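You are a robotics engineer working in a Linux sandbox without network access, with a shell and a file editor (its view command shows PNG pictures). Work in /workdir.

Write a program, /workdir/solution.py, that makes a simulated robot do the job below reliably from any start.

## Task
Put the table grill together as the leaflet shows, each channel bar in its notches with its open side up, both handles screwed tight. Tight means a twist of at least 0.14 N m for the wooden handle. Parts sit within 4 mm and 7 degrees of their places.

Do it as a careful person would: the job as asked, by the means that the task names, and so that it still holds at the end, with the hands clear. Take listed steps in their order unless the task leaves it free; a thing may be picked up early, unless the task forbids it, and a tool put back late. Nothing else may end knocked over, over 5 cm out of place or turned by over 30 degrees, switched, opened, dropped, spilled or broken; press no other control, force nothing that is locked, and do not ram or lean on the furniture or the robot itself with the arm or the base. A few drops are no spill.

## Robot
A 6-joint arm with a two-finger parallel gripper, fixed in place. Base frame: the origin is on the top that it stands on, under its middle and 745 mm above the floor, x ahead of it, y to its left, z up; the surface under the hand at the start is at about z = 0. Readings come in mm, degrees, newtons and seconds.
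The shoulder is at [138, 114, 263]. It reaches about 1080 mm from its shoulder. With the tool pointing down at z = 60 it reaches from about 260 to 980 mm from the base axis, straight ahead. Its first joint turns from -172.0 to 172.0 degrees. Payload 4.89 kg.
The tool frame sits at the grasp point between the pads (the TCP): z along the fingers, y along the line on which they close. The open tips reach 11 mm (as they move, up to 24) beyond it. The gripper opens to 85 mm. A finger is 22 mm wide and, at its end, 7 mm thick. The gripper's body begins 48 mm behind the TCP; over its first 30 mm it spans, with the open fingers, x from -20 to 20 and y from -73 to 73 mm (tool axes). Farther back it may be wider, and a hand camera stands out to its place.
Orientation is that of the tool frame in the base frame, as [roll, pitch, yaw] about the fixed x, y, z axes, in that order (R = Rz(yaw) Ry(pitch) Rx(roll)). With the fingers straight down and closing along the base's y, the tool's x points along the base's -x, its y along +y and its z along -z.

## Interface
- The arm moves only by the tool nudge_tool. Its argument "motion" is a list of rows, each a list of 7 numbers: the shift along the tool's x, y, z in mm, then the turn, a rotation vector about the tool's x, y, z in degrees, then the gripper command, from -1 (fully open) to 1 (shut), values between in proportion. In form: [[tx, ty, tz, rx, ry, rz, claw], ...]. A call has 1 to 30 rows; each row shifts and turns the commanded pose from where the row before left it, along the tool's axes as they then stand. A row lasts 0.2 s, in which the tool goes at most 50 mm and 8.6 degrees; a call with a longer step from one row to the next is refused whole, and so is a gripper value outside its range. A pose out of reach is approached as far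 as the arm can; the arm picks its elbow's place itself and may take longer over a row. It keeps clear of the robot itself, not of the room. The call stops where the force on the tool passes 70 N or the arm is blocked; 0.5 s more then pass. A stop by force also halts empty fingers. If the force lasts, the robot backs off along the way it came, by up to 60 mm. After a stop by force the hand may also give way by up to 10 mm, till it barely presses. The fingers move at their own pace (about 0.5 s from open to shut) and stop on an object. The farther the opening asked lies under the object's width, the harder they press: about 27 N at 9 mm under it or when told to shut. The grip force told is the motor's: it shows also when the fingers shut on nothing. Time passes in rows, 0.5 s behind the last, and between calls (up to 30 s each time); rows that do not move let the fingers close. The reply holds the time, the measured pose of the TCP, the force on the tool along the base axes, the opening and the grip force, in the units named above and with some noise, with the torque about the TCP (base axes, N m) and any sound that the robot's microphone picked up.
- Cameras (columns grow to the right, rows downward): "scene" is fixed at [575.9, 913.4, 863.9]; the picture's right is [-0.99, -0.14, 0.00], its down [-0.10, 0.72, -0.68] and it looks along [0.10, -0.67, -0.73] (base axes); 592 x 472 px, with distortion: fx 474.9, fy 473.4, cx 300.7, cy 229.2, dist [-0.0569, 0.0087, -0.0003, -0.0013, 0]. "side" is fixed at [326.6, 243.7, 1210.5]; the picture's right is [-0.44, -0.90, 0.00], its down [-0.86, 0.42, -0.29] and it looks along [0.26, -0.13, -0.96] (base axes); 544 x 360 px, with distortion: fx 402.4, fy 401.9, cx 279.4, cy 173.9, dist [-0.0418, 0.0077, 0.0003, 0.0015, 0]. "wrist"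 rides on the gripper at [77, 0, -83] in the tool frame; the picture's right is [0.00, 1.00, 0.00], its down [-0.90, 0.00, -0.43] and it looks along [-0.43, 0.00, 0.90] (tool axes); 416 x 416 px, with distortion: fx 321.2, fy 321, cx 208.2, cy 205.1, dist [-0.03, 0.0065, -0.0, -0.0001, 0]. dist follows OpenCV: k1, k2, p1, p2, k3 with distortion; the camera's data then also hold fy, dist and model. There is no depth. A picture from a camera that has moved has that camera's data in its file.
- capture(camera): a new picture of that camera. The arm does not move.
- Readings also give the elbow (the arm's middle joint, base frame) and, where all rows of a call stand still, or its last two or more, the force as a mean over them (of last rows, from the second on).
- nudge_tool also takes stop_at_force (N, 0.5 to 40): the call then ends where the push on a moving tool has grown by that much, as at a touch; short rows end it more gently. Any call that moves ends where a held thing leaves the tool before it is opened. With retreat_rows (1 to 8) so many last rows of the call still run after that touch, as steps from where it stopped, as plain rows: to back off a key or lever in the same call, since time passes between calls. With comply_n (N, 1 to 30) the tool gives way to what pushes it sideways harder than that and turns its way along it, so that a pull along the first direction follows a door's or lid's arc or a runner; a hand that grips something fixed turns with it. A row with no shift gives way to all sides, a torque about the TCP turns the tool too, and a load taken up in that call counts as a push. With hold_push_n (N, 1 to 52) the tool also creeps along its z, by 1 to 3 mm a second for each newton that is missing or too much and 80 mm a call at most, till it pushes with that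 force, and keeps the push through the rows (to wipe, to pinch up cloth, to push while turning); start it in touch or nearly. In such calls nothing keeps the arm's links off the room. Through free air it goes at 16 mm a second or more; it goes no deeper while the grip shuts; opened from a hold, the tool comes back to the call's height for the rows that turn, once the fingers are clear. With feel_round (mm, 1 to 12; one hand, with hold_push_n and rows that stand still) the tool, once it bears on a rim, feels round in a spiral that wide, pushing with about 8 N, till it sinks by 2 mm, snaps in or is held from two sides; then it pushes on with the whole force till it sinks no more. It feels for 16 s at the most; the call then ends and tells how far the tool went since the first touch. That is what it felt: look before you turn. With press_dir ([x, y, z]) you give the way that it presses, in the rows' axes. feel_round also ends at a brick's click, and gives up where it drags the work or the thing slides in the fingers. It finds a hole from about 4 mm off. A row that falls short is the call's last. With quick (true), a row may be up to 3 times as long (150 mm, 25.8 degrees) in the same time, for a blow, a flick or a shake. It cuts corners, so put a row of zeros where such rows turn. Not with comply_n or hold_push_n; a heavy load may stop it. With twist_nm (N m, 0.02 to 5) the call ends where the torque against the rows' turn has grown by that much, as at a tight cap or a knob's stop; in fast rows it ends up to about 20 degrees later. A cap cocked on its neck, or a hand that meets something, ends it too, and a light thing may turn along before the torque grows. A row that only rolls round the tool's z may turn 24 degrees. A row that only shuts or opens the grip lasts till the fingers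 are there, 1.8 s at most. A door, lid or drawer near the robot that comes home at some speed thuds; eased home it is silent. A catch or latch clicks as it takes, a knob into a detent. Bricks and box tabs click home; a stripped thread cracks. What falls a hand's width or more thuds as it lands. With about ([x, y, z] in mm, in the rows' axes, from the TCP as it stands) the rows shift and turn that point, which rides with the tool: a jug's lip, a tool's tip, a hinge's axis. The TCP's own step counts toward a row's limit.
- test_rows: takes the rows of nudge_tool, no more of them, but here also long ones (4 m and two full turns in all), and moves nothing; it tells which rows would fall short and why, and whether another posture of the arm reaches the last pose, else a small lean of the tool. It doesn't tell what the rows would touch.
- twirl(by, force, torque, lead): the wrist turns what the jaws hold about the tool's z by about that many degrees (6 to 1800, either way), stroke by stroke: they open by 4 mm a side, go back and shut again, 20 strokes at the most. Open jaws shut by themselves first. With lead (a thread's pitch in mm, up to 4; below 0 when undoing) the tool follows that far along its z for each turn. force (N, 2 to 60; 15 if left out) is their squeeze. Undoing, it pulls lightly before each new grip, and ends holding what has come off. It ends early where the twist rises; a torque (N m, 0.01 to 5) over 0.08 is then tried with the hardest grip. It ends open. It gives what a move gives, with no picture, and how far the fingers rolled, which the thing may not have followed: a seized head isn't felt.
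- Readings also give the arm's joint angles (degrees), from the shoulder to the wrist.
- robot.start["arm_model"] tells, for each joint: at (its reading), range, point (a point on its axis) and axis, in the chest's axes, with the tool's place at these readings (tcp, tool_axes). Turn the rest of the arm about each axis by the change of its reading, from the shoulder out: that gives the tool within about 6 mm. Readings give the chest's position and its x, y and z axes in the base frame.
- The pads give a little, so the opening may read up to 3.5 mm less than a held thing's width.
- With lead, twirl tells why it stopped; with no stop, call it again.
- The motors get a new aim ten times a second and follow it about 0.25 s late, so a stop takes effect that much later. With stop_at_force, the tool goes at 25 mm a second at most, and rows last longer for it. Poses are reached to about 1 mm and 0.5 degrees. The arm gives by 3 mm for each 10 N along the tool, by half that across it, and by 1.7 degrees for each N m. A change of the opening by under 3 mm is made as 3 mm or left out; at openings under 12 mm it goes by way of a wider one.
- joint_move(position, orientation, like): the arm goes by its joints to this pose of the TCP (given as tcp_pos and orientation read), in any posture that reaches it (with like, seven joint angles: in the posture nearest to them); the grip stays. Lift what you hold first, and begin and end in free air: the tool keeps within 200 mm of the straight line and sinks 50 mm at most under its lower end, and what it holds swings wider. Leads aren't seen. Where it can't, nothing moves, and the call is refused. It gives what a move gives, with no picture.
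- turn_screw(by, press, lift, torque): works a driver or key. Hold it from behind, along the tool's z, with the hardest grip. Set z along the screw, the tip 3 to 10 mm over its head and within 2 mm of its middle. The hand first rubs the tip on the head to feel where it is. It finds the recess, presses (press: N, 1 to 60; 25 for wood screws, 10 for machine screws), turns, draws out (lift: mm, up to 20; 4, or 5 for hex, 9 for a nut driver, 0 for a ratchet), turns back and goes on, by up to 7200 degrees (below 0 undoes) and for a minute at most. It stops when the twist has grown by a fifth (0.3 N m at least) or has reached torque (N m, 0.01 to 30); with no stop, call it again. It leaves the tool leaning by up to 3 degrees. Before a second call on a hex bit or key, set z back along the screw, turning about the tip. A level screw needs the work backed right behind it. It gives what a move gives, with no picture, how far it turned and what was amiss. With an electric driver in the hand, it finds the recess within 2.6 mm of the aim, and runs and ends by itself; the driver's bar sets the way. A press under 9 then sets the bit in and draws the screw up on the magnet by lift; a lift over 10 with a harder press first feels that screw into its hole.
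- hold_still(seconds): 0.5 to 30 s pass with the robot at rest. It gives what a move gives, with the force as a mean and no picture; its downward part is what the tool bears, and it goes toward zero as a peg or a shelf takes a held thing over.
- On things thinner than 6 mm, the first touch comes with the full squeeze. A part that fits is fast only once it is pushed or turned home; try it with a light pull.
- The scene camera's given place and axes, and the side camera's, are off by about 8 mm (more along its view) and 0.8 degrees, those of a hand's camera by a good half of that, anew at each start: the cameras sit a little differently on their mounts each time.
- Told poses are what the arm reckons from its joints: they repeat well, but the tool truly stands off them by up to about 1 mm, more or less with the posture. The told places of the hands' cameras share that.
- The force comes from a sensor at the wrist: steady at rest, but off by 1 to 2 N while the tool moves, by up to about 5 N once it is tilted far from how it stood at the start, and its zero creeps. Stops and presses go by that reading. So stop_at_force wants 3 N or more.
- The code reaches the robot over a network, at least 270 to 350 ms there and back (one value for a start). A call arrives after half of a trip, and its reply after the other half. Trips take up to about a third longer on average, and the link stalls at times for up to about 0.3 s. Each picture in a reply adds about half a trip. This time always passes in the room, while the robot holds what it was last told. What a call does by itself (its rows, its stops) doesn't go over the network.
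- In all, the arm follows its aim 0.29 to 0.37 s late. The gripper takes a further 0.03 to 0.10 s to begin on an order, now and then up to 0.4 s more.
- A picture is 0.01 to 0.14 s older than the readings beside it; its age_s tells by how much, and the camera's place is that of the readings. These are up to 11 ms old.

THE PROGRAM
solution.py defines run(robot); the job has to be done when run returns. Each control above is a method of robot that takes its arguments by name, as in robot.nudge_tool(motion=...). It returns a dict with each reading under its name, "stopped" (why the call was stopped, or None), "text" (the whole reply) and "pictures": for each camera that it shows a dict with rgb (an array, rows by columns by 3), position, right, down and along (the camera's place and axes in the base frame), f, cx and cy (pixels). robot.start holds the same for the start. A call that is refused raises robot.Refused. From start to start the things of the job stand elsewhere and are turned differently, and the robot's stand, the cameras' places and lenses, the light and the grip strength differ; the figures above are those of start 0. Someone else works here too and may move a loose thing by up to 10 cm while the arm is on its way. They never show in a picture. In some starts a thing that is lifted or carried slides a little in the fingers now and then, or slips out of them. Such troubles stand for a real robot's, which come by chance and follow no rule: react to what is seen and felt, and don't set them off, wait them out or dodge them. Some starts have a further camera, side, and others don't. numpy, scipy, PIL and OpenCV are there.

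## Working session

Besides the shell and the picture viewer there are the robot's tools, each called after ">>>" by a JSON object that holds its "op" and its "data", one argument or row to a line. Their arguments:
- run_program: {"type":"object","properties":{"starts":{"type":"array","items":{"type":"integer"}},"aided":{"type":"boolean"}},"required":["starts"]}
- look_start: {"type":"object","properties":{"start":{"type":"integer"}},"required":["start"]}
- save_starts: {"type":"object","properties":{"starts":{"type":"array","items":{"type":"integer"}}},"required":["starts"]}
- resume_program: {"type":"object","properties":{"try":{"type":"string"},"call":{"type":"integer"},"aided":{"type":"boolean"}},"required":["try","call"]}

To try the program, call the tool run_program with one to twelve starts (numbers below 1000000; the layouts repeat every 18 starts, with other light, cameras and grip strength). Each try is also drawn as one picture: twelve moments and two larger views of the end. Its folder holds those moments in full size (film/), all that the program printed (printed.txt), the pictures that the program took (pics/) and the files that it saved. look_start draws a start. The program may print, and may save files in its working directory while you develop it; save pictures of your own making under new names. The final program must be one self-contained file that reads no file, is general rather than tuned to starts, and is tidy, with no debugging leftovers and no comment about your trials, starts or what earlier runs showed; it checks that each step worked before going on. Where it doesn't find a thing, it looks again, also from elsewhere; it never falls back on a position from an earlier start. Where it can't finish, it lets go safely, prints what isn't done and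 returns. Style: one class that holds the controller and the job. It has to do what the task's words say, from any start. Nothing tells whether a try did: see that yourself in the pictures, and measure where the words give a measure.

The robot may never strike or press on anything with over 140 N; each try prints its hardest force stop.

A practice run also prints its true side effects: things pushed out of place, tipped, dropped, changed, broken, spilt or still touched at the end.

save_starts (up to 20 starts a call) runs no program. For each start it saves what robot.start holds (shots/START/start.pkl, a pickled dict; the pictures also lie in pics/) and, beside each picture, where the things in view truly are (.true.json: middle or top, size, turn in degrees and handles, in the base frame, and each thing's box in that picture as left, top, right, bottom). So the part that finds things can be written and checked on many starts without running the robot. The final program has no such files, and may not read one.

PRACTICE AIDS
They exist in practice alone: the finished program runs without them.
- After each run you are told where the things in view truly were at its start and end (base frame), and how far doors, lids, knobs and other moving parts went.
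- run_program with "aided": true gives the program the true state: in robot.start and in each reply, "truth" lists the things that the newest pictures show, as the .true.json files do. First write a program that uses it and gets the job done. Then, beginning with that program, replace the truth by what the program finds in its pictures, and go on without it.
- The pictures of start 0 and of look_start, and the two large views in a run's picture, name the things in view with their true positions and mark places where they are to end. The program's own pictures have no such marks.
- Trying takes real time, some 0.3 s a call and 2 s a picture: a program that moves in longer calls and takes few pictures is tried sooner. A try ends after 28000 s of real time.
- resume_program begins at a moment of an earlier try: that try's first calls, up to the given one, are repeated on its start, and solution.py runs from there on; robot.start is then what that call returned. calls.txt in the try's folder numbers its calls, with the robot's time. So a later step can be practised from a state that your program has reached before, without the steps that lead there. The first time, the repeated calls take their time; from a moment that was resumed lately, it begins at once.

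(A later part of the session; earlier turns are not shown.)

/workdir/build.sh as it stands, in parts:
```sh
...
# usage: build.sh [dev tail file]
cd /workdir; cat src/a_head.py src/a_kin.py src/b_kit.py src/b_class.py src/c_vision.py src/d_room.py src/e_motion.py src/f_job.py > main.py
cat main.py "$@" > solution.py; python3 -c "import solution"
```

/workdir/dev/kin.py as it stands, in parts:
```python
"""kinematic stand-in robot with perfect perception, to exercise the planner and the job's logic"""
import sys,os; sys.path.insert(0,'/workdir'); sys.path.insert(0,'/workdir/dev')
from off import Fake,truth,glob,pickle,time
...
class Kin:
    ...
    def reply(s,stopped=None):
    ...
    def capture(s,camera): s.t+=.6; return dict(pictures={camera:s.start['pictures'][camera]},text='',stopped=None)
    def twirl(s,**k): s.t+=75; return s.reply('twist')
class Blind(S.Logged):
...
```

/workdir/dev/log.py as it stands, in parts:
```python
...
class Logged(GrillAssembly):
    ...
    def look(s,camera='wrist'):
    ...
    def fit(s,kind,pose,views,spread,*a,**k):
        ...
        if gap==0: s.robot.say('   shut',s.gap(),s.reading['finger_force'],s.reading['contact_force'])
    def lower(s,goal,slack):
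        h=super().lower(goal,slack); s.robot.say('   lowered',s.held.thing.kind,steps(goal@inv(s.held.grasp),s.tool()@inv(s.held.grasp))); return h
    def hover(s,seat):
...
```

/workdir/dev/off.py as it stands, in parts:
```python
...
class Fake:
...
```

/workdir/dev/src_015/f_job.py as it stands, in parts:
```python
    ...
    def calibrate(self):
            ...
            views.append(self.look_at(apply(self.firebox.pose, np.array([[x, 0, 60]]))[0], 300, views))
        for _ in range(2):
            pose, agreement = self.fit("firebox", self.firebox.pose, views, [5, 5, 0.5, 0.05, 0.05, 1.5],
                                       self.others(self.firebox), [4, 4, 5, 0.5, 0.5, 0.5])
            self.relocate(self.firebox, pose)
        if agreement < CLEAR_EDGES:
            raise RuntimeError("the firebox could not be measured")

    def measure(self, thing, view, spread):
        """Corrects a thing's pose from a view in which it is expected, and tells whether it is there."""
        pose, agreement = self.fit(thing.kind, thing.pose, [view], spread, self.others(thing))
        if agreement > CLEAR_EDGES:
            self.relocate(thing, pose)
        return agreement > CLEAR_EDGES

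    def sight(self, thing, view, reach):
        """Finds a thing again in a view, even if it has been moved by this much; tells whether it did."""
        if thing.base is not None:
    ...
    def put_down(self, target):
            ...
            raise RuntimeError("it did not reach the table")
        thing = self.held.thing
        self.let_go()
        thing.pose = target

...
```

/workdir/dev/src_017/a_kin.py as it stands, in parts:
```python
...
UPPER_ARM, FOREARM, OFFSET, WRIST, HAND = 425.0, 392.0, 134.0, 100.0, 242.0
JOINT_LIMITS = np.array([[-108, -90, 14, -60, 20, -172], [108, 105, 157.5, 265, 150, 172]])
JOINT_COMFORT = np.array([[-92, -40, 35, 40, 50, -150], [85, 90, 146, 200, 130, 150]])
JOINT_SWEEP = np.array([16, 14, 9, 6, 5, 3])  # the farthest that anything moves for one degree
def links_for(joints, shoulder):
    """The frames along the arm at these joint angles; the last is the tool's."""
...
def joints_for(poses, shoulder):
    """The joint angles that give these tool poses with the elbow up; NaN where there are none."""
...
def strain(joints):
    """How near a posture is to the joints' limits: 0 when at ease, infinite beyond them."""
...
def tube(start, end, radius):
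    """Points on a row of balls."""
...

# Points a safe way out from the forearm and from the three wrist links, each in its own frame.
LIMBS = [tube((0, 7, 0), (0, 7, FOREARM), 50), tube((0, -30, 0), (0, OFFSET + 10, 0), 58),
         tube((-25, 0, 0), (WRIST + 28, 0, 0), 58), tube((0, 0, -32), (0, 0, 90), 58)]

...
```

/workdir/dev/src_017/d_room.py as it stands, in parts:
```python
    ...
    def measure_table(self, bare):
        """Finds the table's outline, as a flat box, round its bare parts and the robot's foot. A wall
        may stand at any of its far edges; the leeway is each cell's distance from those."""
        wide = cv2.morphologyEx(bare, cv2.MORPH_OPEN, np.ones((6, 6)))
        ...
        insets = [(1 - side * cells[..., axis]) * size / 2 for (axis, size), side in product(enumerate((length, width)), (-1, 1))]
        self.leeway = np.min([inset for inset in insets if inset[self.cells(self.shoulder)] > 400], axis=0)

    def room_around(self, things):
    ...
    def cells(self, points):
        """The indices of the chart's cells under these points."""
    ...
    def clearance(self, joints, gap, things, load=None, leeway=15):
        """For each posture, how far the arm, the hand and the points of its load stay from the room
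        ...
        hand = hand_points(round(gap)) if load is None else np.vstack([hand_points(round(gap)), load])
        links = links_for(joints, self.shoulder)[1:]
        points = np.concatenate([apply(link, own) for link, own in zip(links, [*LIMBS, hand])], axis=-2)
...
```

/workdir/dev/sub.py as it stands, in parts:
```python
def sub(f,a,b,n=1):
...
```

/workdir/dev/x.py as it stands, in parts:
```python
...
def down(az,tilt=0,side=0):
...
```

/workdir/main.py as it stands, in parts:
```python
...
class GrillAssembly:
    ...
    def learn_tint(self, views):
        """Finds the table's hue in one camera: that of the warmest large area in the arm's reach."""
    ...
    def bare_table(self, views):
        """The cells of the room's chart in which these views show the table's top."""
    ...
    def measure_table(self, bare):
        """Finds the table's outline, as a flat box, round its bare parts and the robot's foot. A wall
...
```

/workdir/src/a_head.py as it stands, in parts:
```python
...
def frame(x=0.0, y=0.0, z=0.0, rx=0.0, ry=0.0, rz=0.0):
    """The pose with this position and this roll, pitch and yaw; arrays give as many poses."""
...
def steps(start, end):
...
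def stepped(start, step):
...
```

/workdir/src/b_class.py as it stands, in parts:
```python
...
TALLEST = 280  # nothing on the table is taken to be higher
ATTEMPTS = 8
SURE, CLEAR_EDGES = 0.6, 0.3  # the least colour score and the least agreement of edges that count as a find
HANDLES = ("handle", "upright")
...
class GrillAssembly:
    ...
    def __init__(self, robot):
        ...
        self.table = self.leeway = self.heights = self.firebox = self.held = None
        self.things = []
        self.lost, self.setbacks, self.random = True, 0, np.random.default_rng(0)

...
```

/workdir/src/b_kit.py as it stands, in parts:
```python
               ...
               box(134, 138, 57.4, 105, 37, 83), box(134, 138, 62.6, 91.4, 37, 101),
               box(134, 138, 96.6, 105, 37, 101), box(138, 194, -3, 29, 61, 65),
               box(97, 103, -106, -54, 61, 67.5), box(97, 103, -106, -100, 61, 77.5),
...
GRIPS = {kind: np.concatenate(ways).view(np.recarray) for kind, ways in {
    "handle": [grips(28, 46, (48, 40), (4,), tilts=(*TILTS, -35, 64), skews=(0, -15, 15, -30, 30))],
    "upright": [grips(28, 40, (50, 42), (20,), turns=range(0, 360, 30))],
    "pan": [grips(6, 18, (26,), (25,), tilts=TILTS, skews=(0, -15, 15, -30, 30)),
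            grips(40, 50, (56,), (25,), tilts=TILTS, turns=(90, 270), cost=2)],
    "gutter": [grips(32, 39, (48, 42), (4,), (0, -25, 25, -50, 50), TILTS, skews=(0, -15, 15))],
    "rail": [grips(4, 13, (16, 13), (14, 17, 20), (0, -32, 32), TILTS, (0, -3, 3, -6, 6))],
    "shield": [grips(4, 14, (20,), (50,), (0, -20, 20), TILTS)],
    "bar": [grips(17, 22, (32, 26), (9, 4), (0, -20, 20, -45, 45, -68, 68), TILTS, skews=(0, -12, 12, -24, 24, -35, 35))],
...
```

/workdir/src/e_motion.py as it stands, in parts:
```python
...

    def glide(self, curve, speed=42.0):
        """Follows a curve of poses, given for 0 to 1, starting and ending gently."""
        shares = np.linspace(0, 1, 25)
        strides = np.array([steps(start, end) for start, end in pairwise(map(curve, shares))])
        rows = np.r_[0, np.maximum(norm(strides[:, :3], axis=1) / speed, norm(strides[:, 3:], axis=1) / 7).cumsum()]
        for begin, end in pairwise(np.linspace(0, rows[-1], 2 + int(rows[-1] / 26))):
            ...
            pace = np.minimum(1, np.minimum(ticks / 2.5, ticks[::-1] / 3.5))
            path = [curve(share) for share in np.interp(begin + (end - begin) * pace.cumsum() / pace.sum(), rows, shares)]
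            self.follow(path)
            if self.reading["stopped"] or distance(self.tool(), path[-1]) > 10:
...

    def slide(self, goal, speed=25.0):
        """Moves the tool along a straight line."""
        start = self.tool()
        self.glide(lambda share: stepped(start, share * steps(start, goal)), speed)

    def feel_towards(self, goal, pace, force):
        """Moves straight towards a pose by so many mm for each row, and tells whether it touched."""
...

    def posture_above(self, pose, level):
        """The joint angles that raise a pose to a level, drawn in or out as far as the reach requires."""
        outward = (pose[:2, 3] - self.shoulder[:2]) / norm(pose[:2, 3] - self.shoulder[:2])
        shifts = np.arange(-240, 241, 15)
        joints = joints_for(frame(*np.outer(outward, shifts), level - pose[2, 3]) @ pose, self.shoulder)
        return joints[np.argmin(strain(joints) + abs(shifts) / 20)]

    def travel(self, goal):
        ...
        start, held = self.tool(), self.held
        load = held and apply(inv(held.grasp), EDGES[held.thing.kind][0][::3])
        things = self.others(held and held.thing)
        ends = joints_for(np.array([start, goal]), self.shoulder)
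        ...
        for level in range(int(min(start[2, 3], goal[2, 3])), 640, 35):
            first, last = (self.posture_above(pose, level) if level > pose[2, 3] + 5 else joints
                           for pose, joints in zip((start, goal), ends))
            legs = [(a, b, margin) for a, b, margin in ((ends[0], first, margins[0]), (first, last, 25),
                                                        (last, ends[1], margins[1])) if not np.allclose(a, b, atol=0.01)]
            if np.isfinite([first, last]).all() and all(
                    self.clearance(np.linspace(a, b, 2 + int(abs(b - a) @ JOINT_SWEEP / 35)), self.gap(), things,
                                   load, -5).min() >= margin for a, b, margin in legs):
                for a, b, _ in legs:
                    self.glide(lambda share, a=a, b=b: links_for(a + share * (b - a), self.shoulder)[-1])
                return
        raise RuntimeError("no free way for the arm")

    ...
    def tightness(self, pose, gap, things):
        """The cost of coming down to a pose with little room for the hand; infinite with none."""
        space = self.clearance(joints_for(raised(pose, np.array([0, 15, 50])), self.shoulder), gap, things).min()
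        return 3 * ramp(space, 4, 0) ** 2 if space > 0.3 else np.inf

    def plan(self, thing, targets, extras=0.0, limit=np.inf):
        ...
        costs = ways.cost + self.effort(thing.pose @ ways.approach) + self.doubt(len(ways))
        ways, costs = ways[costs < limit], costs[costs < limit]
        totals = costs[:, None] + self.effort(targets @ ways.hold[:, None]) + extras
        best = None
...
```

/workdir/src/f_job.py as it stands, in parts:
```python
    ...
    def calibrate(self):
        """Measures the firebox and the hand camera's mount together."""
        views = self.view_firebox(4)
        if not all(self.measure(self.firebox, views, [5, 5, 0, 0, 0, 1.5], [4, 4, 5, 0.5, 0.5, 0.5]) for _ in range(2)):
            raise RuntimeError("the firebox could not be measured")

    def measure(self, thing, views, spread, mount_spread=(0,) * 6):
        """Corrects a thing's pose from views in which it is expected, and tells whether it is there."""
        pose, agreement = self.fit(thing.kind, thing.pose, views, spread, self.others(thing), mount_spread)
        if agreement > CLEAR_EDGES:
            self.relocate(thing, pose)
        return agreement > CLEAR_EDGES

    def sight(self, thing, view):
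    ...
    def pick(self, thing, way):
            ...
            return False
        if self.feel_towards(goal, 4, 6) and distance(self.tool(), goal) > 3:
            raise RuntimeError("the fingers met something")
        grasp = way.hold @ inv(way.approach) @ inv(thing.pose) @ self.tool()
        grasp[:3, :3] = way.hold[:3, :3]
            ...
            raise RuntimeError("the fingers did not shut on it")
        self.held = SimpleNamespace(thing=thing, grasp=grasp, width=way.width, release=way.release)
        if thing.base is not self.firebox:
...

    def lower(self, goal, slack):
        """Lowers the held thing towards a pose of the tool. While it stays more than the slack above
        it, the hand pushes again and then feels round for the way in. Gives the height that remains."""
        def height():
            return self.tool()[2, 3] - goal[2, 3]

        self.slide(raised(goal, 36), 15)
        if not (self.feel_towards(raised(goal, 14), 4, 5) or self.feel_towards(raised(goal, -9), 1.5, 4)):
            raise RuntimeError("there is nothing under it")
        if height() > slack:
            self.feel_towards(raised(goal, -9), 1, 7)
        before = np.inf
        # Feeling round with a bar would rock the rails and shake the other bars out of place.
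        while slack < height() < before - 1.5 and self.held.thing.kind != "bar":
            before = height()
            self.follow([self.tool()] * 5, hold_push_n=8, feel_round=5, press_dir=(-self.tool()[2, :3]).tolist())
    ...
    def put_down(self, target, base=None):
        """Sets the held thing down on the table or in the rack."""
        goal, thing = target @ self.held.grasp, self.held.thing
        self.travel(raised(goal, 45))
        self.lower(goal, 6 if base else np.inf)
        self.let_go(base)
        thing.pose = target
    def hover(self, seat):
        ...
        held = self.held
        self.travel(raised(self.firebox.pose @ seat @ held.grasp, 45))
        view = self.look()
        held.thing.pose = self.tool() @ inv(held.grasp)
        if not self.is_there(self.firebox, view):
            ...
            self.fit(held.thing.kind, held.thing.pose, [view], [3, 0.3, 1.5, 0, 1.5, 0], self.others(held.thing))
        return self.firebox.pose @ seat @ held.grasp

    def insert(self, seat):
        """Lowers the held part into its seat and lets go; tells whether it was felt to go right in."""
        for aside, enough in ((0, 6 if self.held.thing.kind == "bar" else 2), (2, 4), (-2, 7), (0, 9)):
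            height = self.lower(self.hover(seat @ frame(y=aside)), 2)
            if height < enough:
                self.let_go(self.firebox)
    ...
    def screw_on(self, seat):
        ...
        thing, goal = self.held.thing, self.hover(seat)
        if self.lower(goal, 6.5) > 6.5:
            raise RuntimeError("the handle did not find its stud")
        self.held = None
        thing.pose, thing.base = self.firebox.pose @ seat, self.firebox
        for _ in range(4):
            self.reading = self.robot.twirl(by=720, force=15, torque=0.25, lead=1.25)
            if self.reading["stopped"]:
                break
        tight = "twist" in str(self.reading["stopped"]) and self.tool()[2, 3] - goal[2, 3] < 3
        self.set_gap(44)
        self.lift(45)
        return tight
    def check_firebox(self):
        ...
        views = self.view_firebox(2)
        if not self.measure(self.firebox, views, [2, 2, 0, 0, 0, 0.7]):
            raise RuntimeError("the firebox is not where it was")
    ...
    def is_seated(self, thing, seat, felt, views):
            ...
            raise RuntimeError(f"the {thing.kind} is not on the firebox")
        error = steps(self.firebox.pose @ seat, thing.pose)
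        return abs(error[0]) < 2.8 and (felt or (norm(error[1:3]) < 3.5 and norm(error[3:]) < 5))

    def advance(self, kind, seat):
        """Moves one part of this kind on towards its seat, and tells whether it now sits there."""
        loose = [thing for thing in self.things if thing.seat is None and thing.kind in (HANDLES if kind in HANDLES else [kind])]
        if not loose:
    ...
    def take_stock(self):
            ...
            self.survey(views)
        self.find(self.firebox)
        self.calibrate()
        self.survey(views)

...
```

View /workdir/v/m.png

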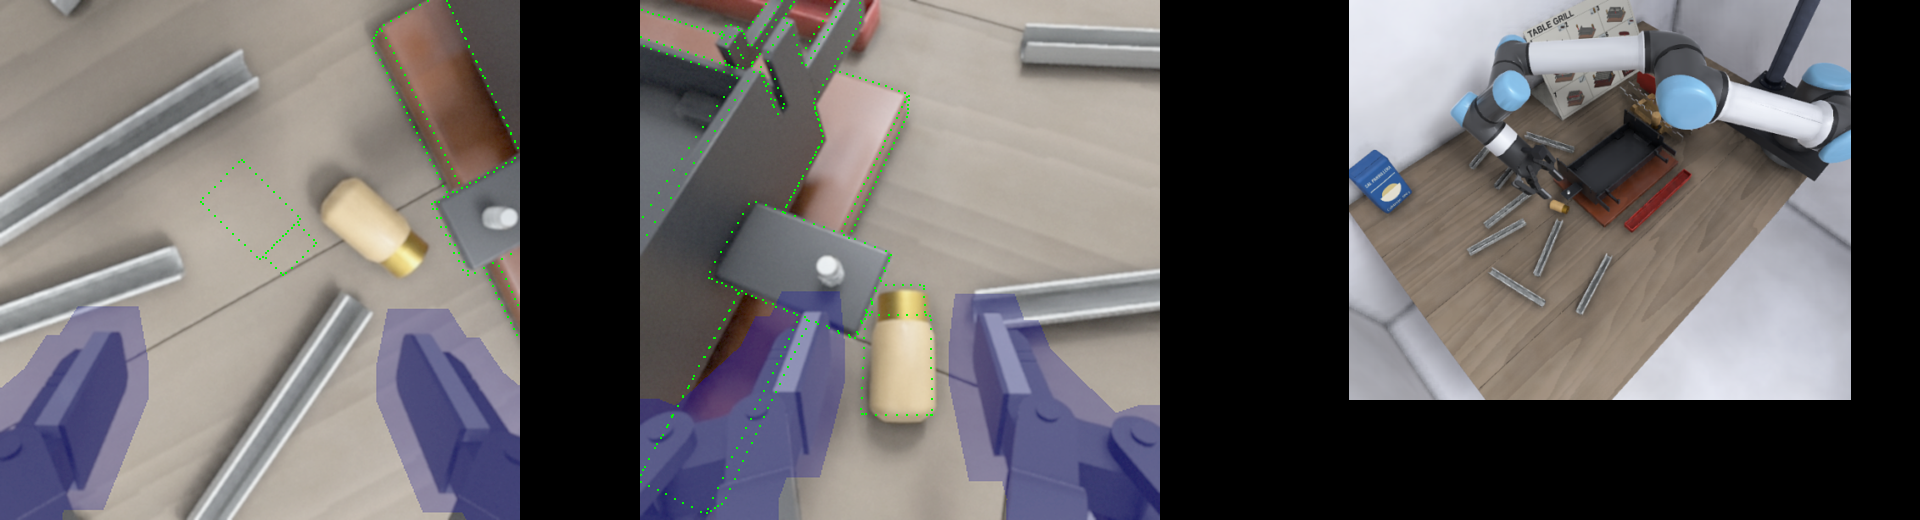

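```bash
cd /workdir; cat > /tmp/e3.py <<'E'
import sys; sys.path.insert(0,'/workdir/dev')
from sub import sub
# walls
sub('d_room.py','''        """Finds the table's outline, as a flat box, round its bare parts and the robot's foot. A wall
        may stand at any of its far edges; the leeway is each cell's distance from those."""''',
'''        """Finds the table's outline, as a flat box, round its bare parts and the robot's foot. A wall may
        stand at any edge, though not in the way of the shoulder or the scene camera; the leeway is each
        cell's distance from such walls."""''')
sub('d_room.py','''        self.leeway = np.min([inset for inset in insets if inset[self.cells(self.shoulder)] > 400], axis=0)
''','''        shoulder, camera = self.cells(self.shoulder), self.cells(np.array(self.robot.start["pictures"]["scene"]["position"]))
        self.leeway = np.min([inset + max(0, 275 - inset[shoulder], -inset[camera]) for inset in insets], axis=0)
''')
sub('d_room.py','links = links_for(joints, self.shoulder)[1:]','links = links_for(joints, self.shoulder)')
sub('a_kin.py','''# Points a safe way out from the forearm and from the three wrist links, each in its own frame.
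LIMBS = [tube((0, 7, 0), (0, 7, FOREARM), 50), tube((0, -30, 0), (0, OFFSET + 10, 0), 58),
         tube((-25, 0, 0), (WRIST + 28, 0, 0), 58), tube((0, 0, -32), (0, 0, 90), 58)]''',
'''# Points a safe way out from the elbow, the forearm and the three wrist links, each in its own frame.
LIMBS = [tube((0, 0, UPPER_ARM), (0, 150, UPPER_ARM), 65), tube((0, 7, 0), (0, 7, FOREARM), 50),
         tube((0, -30, 0), (0, OFFSET + 10, 0), 58), tube((-25, 0, 0), (WRIST + 28, 0, 0), 58),
         tube((0, 0, -32), (0, 0, 90), 58)]''')
sub('a_kin.py','[[-108, -90, 14,','[[-108, -35, 14,')
sub('a_kin.py','[[-92, -40, 35,','[[-92, -8, 35,')
# kit
sub('b_kit.py','box(138, 194, -3, 29, 61, 65),','box(138, 194, -3, 29, 61, 65), box(174, 182, 9, 17, 65, 76),')
sub('b_kit.py','grips(4, 13, (16, 13), (14, 17, 20), (0, -32, 32), TILTS, (0, -3, 3, -6, 6))','grips(4, 13, (16, 13), (14, 17, 20, 22), (0,), TILTS, (0, -3, 3))')
sub('b_kit.py','grips(4, 14, (20,), (50,), (0, -20, 20), TILTS)','grips(4, 14, (20,), (50,), (0,), TILTS)')
sub('b_kit.py','''skews=(0, -15, 15, -30, 30))],
    "upright"''','''skews=(0, -15, 15, -30, 30)),
               grips(54, 62, (68,), (4,), tilts=TILTS, turns=(90, 270), cost=2)],
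    "upright"''')
# motion
sub('e_motion.py','''    def glide(self, curve, speed=42.0):
        """Follows a curve of poses, given for 0 to 1, starting and ending gently."""
        shares = np.linspace(0, 1, 25)
        strides = np.array([steps(start, end) for start, end in pairwise(map(curve, shares))])
''','''    def glide(self, poses, speed=42.0):
        """Goes through a series of poses, starting and ending gently."""
        strides = np.array([steps(start, end) for start, end in pairwise(poses)])
''')
sub('e_motion.py','''            path = [curve(share) for share in np.interp(begin + (end - begin) * pace.cumsum() / pace.sum(), rows, shares)]
''','''            places = np.interp(begin + (end - begin) * pace.cumsum() / pace.sum(), rows, range(len(rows))) * (1 - 1e-9)
            path = [stepped(poses[int(place)], place % 1 * strides[int(place)]) for place in places]
''')
sub('e_motion.py','''    def slide(self, goal, speed=25.0):
        """Moves the tool along a straight line."""
        start = self.tool()
        self.glide(lambda share: stepped(start, share * steps(start, goal)), speed)

''','')
sub('e_motion.py','''    def posture_above(self, pose, level):
        """The joint angles that raise a pose to a level, drawn in or out as far as the reach requires."""
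        outward = (pose[:2, 3] - self.shoulder[:2]) / norm(pose[:2, 3] - self.shoulder[:2])
        shifts = np.arange(-240, 241, 15)
        joints = joints_for(frame(*np.outer(outward, shifts), level - pose[2, 3]) @ pose, self.shoulder)
        return joints[np.argmin(strain(joints) + abs(shifts) / 20)]
''','''    def ascent(self, pose, level):
        """The postures that raise a pose to a level, drawn in or out as far as the reach requires."""
        outward = (pose[:2, 3] - self.shoulder[:2]) / norm(pose[:2, 3] - self.shoulder[:2])
        rise, shifts = max(0, level - pose[2, 3]), np.arange(-240, 241, 15)
        shares = np.linspace(0, 1, 1 + int(np.ceil(rise / 15)))
        joints = joints_for(frame(*np.multiply.outer(outward, np.outer(shifts, shares ** 2)), rise * shares) @ pose, self.shoulder)
        return joints[np.argmin(strain(joints[:, -1]) + abs(shifts) / 20)]
''')
sub('e_motion.py','''        load = held and apply(inv(held.grasp), EDGES[held.thing.kind][0][::3])
''','''        load = held and np.vstack(apply(frame(ry=np.array([-SWING, 0, SWING])) @ inv(held.grasp), EDGES[held.thing.kind][0][::5]))
''')
sub('e_motion.py','''            first, last = (self.posture_above(pose, level) if level > pose[2, 3] + 5 else joints
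                           for pose, joints in zip((start, goal), ends))
            legs = [(a, b, margin) for a, b, margin in ((ends[0], first, margins[0]), (first, last, 25),
                                                        (last, ends[1], margins[1])) if not np.allclose(a, b, atol=0.01)]
            if np.isfinite([first, last]).all() and all(
                    self.clearance(np.linspace(a, b, 2 + int(abs(b - a) @ JOINT_SWEEP / 35)), self.gap(), things,
                                   load, -5).min() >= margin for a, b, margin in legs):
                for a, b, _ in legs:
                    self.glide(lambda share, a=a, b=b: links_for(a + share * (b - a), self.shoulder)[-1])
                return
''','''            up, down = self.ascent(start, level), self.ascent(goal, level)[::-1]
            if not np.isfinite(np.vstack([up, down])).all():
                continue
            across = np.linspace(up[-1], down[0], 2 + int(abs(down[0] - up[-1]) @ JOINT_SWEEP / 35))
            legs = [leg for leg in ((up, margins[0]), (across, 25), (down, margins[1])) if np.ptp(leg[0], axis=0).max() > 0.1]
            if all(self.clearance(joints, self.gap(), things, load, -5).min() >= margin for joints, margin in legs):
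                for joints, _ in legs:
                    self.glide(links_for(joints, self.shoulder)[-1])
                return
''')
sub('e_motion.py','raised(pose, np.array([0, 15, 50]))','raised(pose, np.r_[0:20:4, 20:51:5])')
sub('e_motion.py','''        ways, costs = ways[costs < limit], costs[costs < limit]
''','''        for pose in self.mishaps:
            costs += 5 * ramp(norm((thing.pose @ ways.approach - pose) * [60, 60, 60, 1], axis=(1, 2)), 40, 10)
        ways, costs = ways[costs < limit], costs[costs < limit]
''')
sub('b_class.py','''        self.things = []
''','''        self.things, self.mishaps = [], []
''')
sub('b_class.py','ATTEMPTS = 8\n','SWING = 20  # how far a held part may have turned between the pads\nATTEMPTS = 10\n')
# job
sub('f_job.py','''        if self.feel_towards(goal, 4, 6) and distance(self.tool(), goal) > 3:
            raise RuntimeError("the fingers met something")
''','''        self.mishaps.append(goal)
        if self.feel_towards(goal, 4, 6) and distance(self.tool(), goal) > 3:
            raise RuntimeError("the fingers met something")
''')
sub('f_job.py','''        self.held = SimpleNamespace(thing=thing,''','''        self.mishaps.pop()
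        self.held = SimpleNamespace(thing=thing,''')
sub('f_job.py','''    def lower(self, goal, slack):
        """Lowers the held thing towards a pose of the tool. While it stays more than the slack above
        it, the hand pushes again and then feels round for the way in. Gives the height that remains."""
        def height():
            return self.tool()[2, 3] - goal[2, 3]

        self.slide(raised(goal, 36), 15)
''','''    def bring_over(self, target):
        """Carries the held thing to above a pose, and gives the tool's pose down there."""
        goal = target @ self.held.grasp
        self.travel(raised(goal, 45 + EXTENTS[self.held.thing.kind][0] * np.sin(np.radians(SWING))))
        return goal

    def lower(self, goal, slack, search):
        """Lowers the held thing towards a pose of the tool. If it stays more than the slack above it, the
        hand pushes it level and may then search for the way in. Gives the height that remains."""
        def height():
            return self.tool()[2, 3] - goal[2, 3]

''')
sub('f_job.py','''            self.feel_towards(raised(goal, -9), 1, 7)
        before = np.inf
        # Feeling round with a bar would rock the rails and shake the other bars out of place.
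        while slack < height() < before - 1.5 and self.held.thing.kind != "bar":
''','''            self.feel_towards(raised(goal, -9), 1.5, 9)
        before = 45
        while search and slack < height() < before - 1.5:
''')
sub('f_job.py','''        goal, thing = target @ self.held.grasp, self.held.thing
        self.travel(raised(goal, 45))
        self.lower(goal, 6 if base else np.inf)
''','''        thing = self.held.thing
        self.lower(self.bring_over(target), 5, base is not None)
''')
sub('f_job.py','''        self.travel(raised(self.firebox.pose @ seat @ held.grasp, 45))
        view = self.look()
''','''        goal, view = self.bring_over(self.firebox.pose @ seat), self.look()
''')
sub('f_job.py','''        return self.firebox.pose @ seat @ held.grasp

''','''        return goal

''')
sub('f_job.py','''        for aside, enough in ((0, 6 if self.held.thing.kind == "bar" else 2), (2, 4), (-2, 7), (0, 9)):
            height = self.lower(self.hover(seat @ frame(y=aside)), 2)
''','''        # A bar finds its notches by its own weight; searching would shake the others out of place.
        bar = self.held.thing.kind == "bar"
        for aside, enough in ((0, 6 if bar else 4), (2, 6), (-2, 7), (0, 9)):
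            height = self.lower(self.hover(seat @ frame(y=aside)), 2 if bar else 4, not bar)
''')
sub('f_job.py','''        if self.lower(goal, 6.5) > 6.5:
''','''        if self.lower(goal, 7.5, True) > 7.5:
''')
sub('f_job.py','''        for _ in range(4):
            self.reading = self.robot.twirl(by=720, force=15, torque=0.25, lead=1.25)
            if self.reading["stopped"]:
                break
        tight = "twist" in str(self.reading["stopped"]) and self.tool()[2, 3] - goal[2, 3] < 3
        self.set_gap(44)
''','''        turned, tight = 0, False
        for _ in range(5):
            self.reading = self.robot.twirl(by=720, force=15, torque=0.25, lead=1.25)
            turned += self.reading["fingers rolled"]
            tight = "twist" in str(self.reading["stopped"]) and turned > 540
            if tight:
                break
            if self.reading["stopped"]:  # it has jammed too soon, so the thread is started anew
                self.reading, turned = self.robot.twirl(by=-turned - 90, force=30, lead=-1.25), 0
        self.set_gap(44)
''')
sub('f_job.py','''        error = steps(self.firebox.pose @ seat, thing.pose)
        return abs(error[0]) < 2.8 and (felt or (norm(error[1:3]) < 3.5 and norm(error[3:]) < 5))
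''','''        error = steps(self.firebox.pose @ seat, thing.pose)
        if not felt and (norm(error[1:3]) > 3.5 or norm(error[3:]) > 3):
            return False
        thing.pose = self.firebox.pose @ seat @ frame(error[0])
        return abs(error[0]) < 2.8
''')
sub('f_job.py','''        self.find(self.firebox)
        self.calibrate()
''','''        self.calibrate()
''')
sub('f_job.py','''        views = self.view_firebox(4)
        if not all(self.measure(self.firebox, views, [5, 5, 0, 0, 0, 1.5], [4, 4, 5, 0.5, 0.5, 0.5]) for _ in range(2)):
            raise RuntimeError("the firebox could not be measured")

    def measure(self, thing, views, spread, mount_spread=(0,) * 6):
        """Corrects a thing's pose from views in which it is expected, and tells whether it is there."""
        pose, agreement = self.fit(thing.kind, thing.pose, views, spread, self.others(thing), mount_spread)
        if agreement > CLEAR_EDGES:
            self.relocate(thing, pose)
        return agreement > CLEAR_EDGES
''','''        for _ in range(2):
            views, mount = self.view_firebox(4), self.mounts["wrist"]
            if [self.measure(self.firebox, views, [5, 5, 0, 0, 0, 1.5], [4, 4, 5, 0.5, 0.5, 0.5], least)
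                    for least in (CLEAR_EDGES, SHARP_EDGES)][-1]:
                return
            self.mounts["wrist"] = mount
            self.find(self.firebox)
        raise RuntimeError("the firebox could not be measured")

    def measure(self, thing, views, spread, mount_spread=(0,) * 6, least=CLEAR_EDGES):
        """Corrects a thing's pose from views in which it is expected, and tells whether it is there."""
        pose, agreement = self.fit(thing.kind, thing.pose, views, spread, self.others(thing), mount_spread)
        if agreement > least:
            self.relocate(thing, pose)
        return agreement > least
''')
sub('f_job.py','''views, [2, 2, 0, 0, 0, 0.7]):''','''views, [2, 2, 0, 0, 0, 0.7], least=SHARP_EDGES):''')
sub('b_class.py','''SURE, CLEAR_EDGES = 0.6, 0.3  # the least colour score and the least agreement of edges that count as a find''',
'''SURE = 0.6  # the least colour score that counts as a find
CLEAR_EDGES, SHARP_EDGES = 0.3, 0.42  # the agreement of edges that shows a thing, and that which leaves no doubt''')
sub('dev/log.py','''    def lower(s,goal,slack):
        h=super().lower(goal,slack)''','''    def lower(s,goal,*a):
        h=super().lower(goal,*a)''')
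sub('dev/kin.py','''s.t+=75; return s.reply('twist')''','''s.t+=75; return dict(s.reply('twist'),**{'fingers rolled':1000})''')
E
python3 /tmp/e3.py; ./build.sh dev/log.py; grep -h -E "fit firebox [24] " runs/018*/log.txt | sed -E 's/.*fit firebox ([24]) q=([0-9.]+).*ERR \[([^]]*)\].*/\1 \2 \3/' | sort -k2 -n | head -24 | paste - - -
```

```text
4 0.29  -1.1 -40.6  -0.5	4 0.30   1.8 -37.   -0.5	4 0.30  -1.8 -11.1  -0.5
4 0.30  -3.2 -40.5  -0.5	4 0.31   1.2 -36.4  -0.5	4 0.32  -4.3 -36.9  -0.5
4 0.35  -3.  -55.4  -0.5	4 0.35  -3.2 -55.9  -0.5	4 0.40 -0.4  3.3 -0.5
4 0.42 -0.   0.4 -0.5	4 0.42 -0.   0.5 -0.5	4 0.42 -0.4  3.8 -0.5
2 0.44  0.2  0.9 -0.5	2 0.44  0.8 -0.4 -0.5	2 0.44  1.1  0.7 -0.5
2 0.45  0.2  1.1 -0.5	2 0.45 -0.2  0.8 -0.5	4 0.45  0.2  0.4 -0.5
4 0.45  0.2  0.4 -0.5	2 0.46  0.8 -0.  -0.5	2 0.46 -0.3  0.2 -0.5
4 0.46  0.1  0.1 -0.5	4 0.46  0.2  0.1 -0.5	4 0.46 -0.3  0.3 -0.5
```

```bash
cd /workdir/dev; cat > /tmp/v1.py <<'E'
import sys; sys.path.insert(0,'/workdir/dev')
from rerun import *
for i in range(18):
    g=GrillAssembly(Fake(i)); v=g.look('scene'); g.learn_tint([v]); g.measure_table(g.bare_table([v]))
    L,W=2*norm(g.table[:3,:2],axis=0)
    def ins(p):
        c=apply(inv(g.table),np.array([[p[0],p[1],0.]]))[0]; return np.array([(1-s*c[a])*z/2 for a,z in enumerate((L,W)) for s in(-1,1)])
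    sh,ca=ins(g.shoulder),ins(v.told[:3,3])
    q=joints_for(g.tool(),g.shoulder)
    print(i,'shoulder',sh.round(),'cam',ca.round(),'allow',np.maximum(0,np.maximum(275-sh,-ca)).round(),'lean0',q[1].round())
E
python3 /tmp/v1.py
```

```text
0 shoulder [ 214. 1095.  769.  142.] cam [1228.   81. 1038. -127.] allow [ 61.   0.   0. 133.] lean0 -9.0
1 shoulder [ 150. 1000.  770.  110.] cam [1213.  -63.  847.   33.] allow [125.  63.   0. 165.] lean0 -4.0
2 shoulder [290. 930. 790. 100.] cam [1320. -100.  417.  472.] allow [  0. 100.   0. 175.] lean0 -16.0
3 shoulder [ 770.  110. 1070.  210.] cam [ 799.   81.  167. 1113.] allow [  0. 165.   0.  65.] lean0 9.0
4 shoulder [ 700.  170. 1140.  150.] cam [1061. -191.   54. 1236.] allow [  0. 191.   0. 125.] lean0 -14.0
5 shoulder [1170.  100.  700.  170.] cam [ -43. 1313.  880.  -10.] allow [ 43. 175.   0. 105.] lean0 10.0
6 shoulder [ 800.   90. 1080.  180.] cam [ 923.  -33.  141. 1119.] allow [  0. 185.   0.  95.] lean0 8.0
7 shoulder [1140.  160.  740.  160.] cam [  32. 1268. 1056. -156.] allow [  0. 115.   0. 156.] lean0 -2.0
8 shoulder [ 165. 1098.  769.  141.] cam [1282.  -20.  414.  496.] allow [110.  20.   0. 134.] lean0 13.0
9 shoulder [ 794.   94. 1024.  151.] cam [ 766.  122.  -22. 1196.] allow [  0. 181.  22. 124.] lean0 -10.0
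10 shoulder [ 730.  160. 1160.  150.] cam [ 371.  519. 1340.  -30.] allow [  0. 115.   0. 125.] lean0 -5.0
11 shoulder [ 191. 1096.  665.  226.] cam [1281.    6.  781.  110.] allow [84.  0.  0. 49.] lean0 -2.0
12 shoulder [ 170. 1100.  790.   90.] cam [1353.  -83.  864.   16.] allow [105.  83.   0. 185.] lean0 -15.0
13 shoulder [ 150. 1040.  790.  100.] cam [1210.  -20.  746.  144.] allow [125.  20.   0. 175.] lean0 4.0
14 shoulder [ 160. 1130.  650.  220.] cam [1300.  -10.  921.  -51.] allow [115.  10.   0.  55.] lean0 1.0
15 shoulder [ 740.  160. 1130.  170.] cam [1073. -173.   75. 1225.] allow [  0. 173.   0. 105.] lean0 7.0
16 shoulder [141. 983. 750. 141.] cam [1108.   16.  809.   82.] allow [134.   0.   0. 134.] lean0 19.0
17 shoulder [ 710.  170. 1080.  210.] cam [ 826.   54.  128. 1162.] allow [  0. 105.   0.  65.] lean0 -4.0
```

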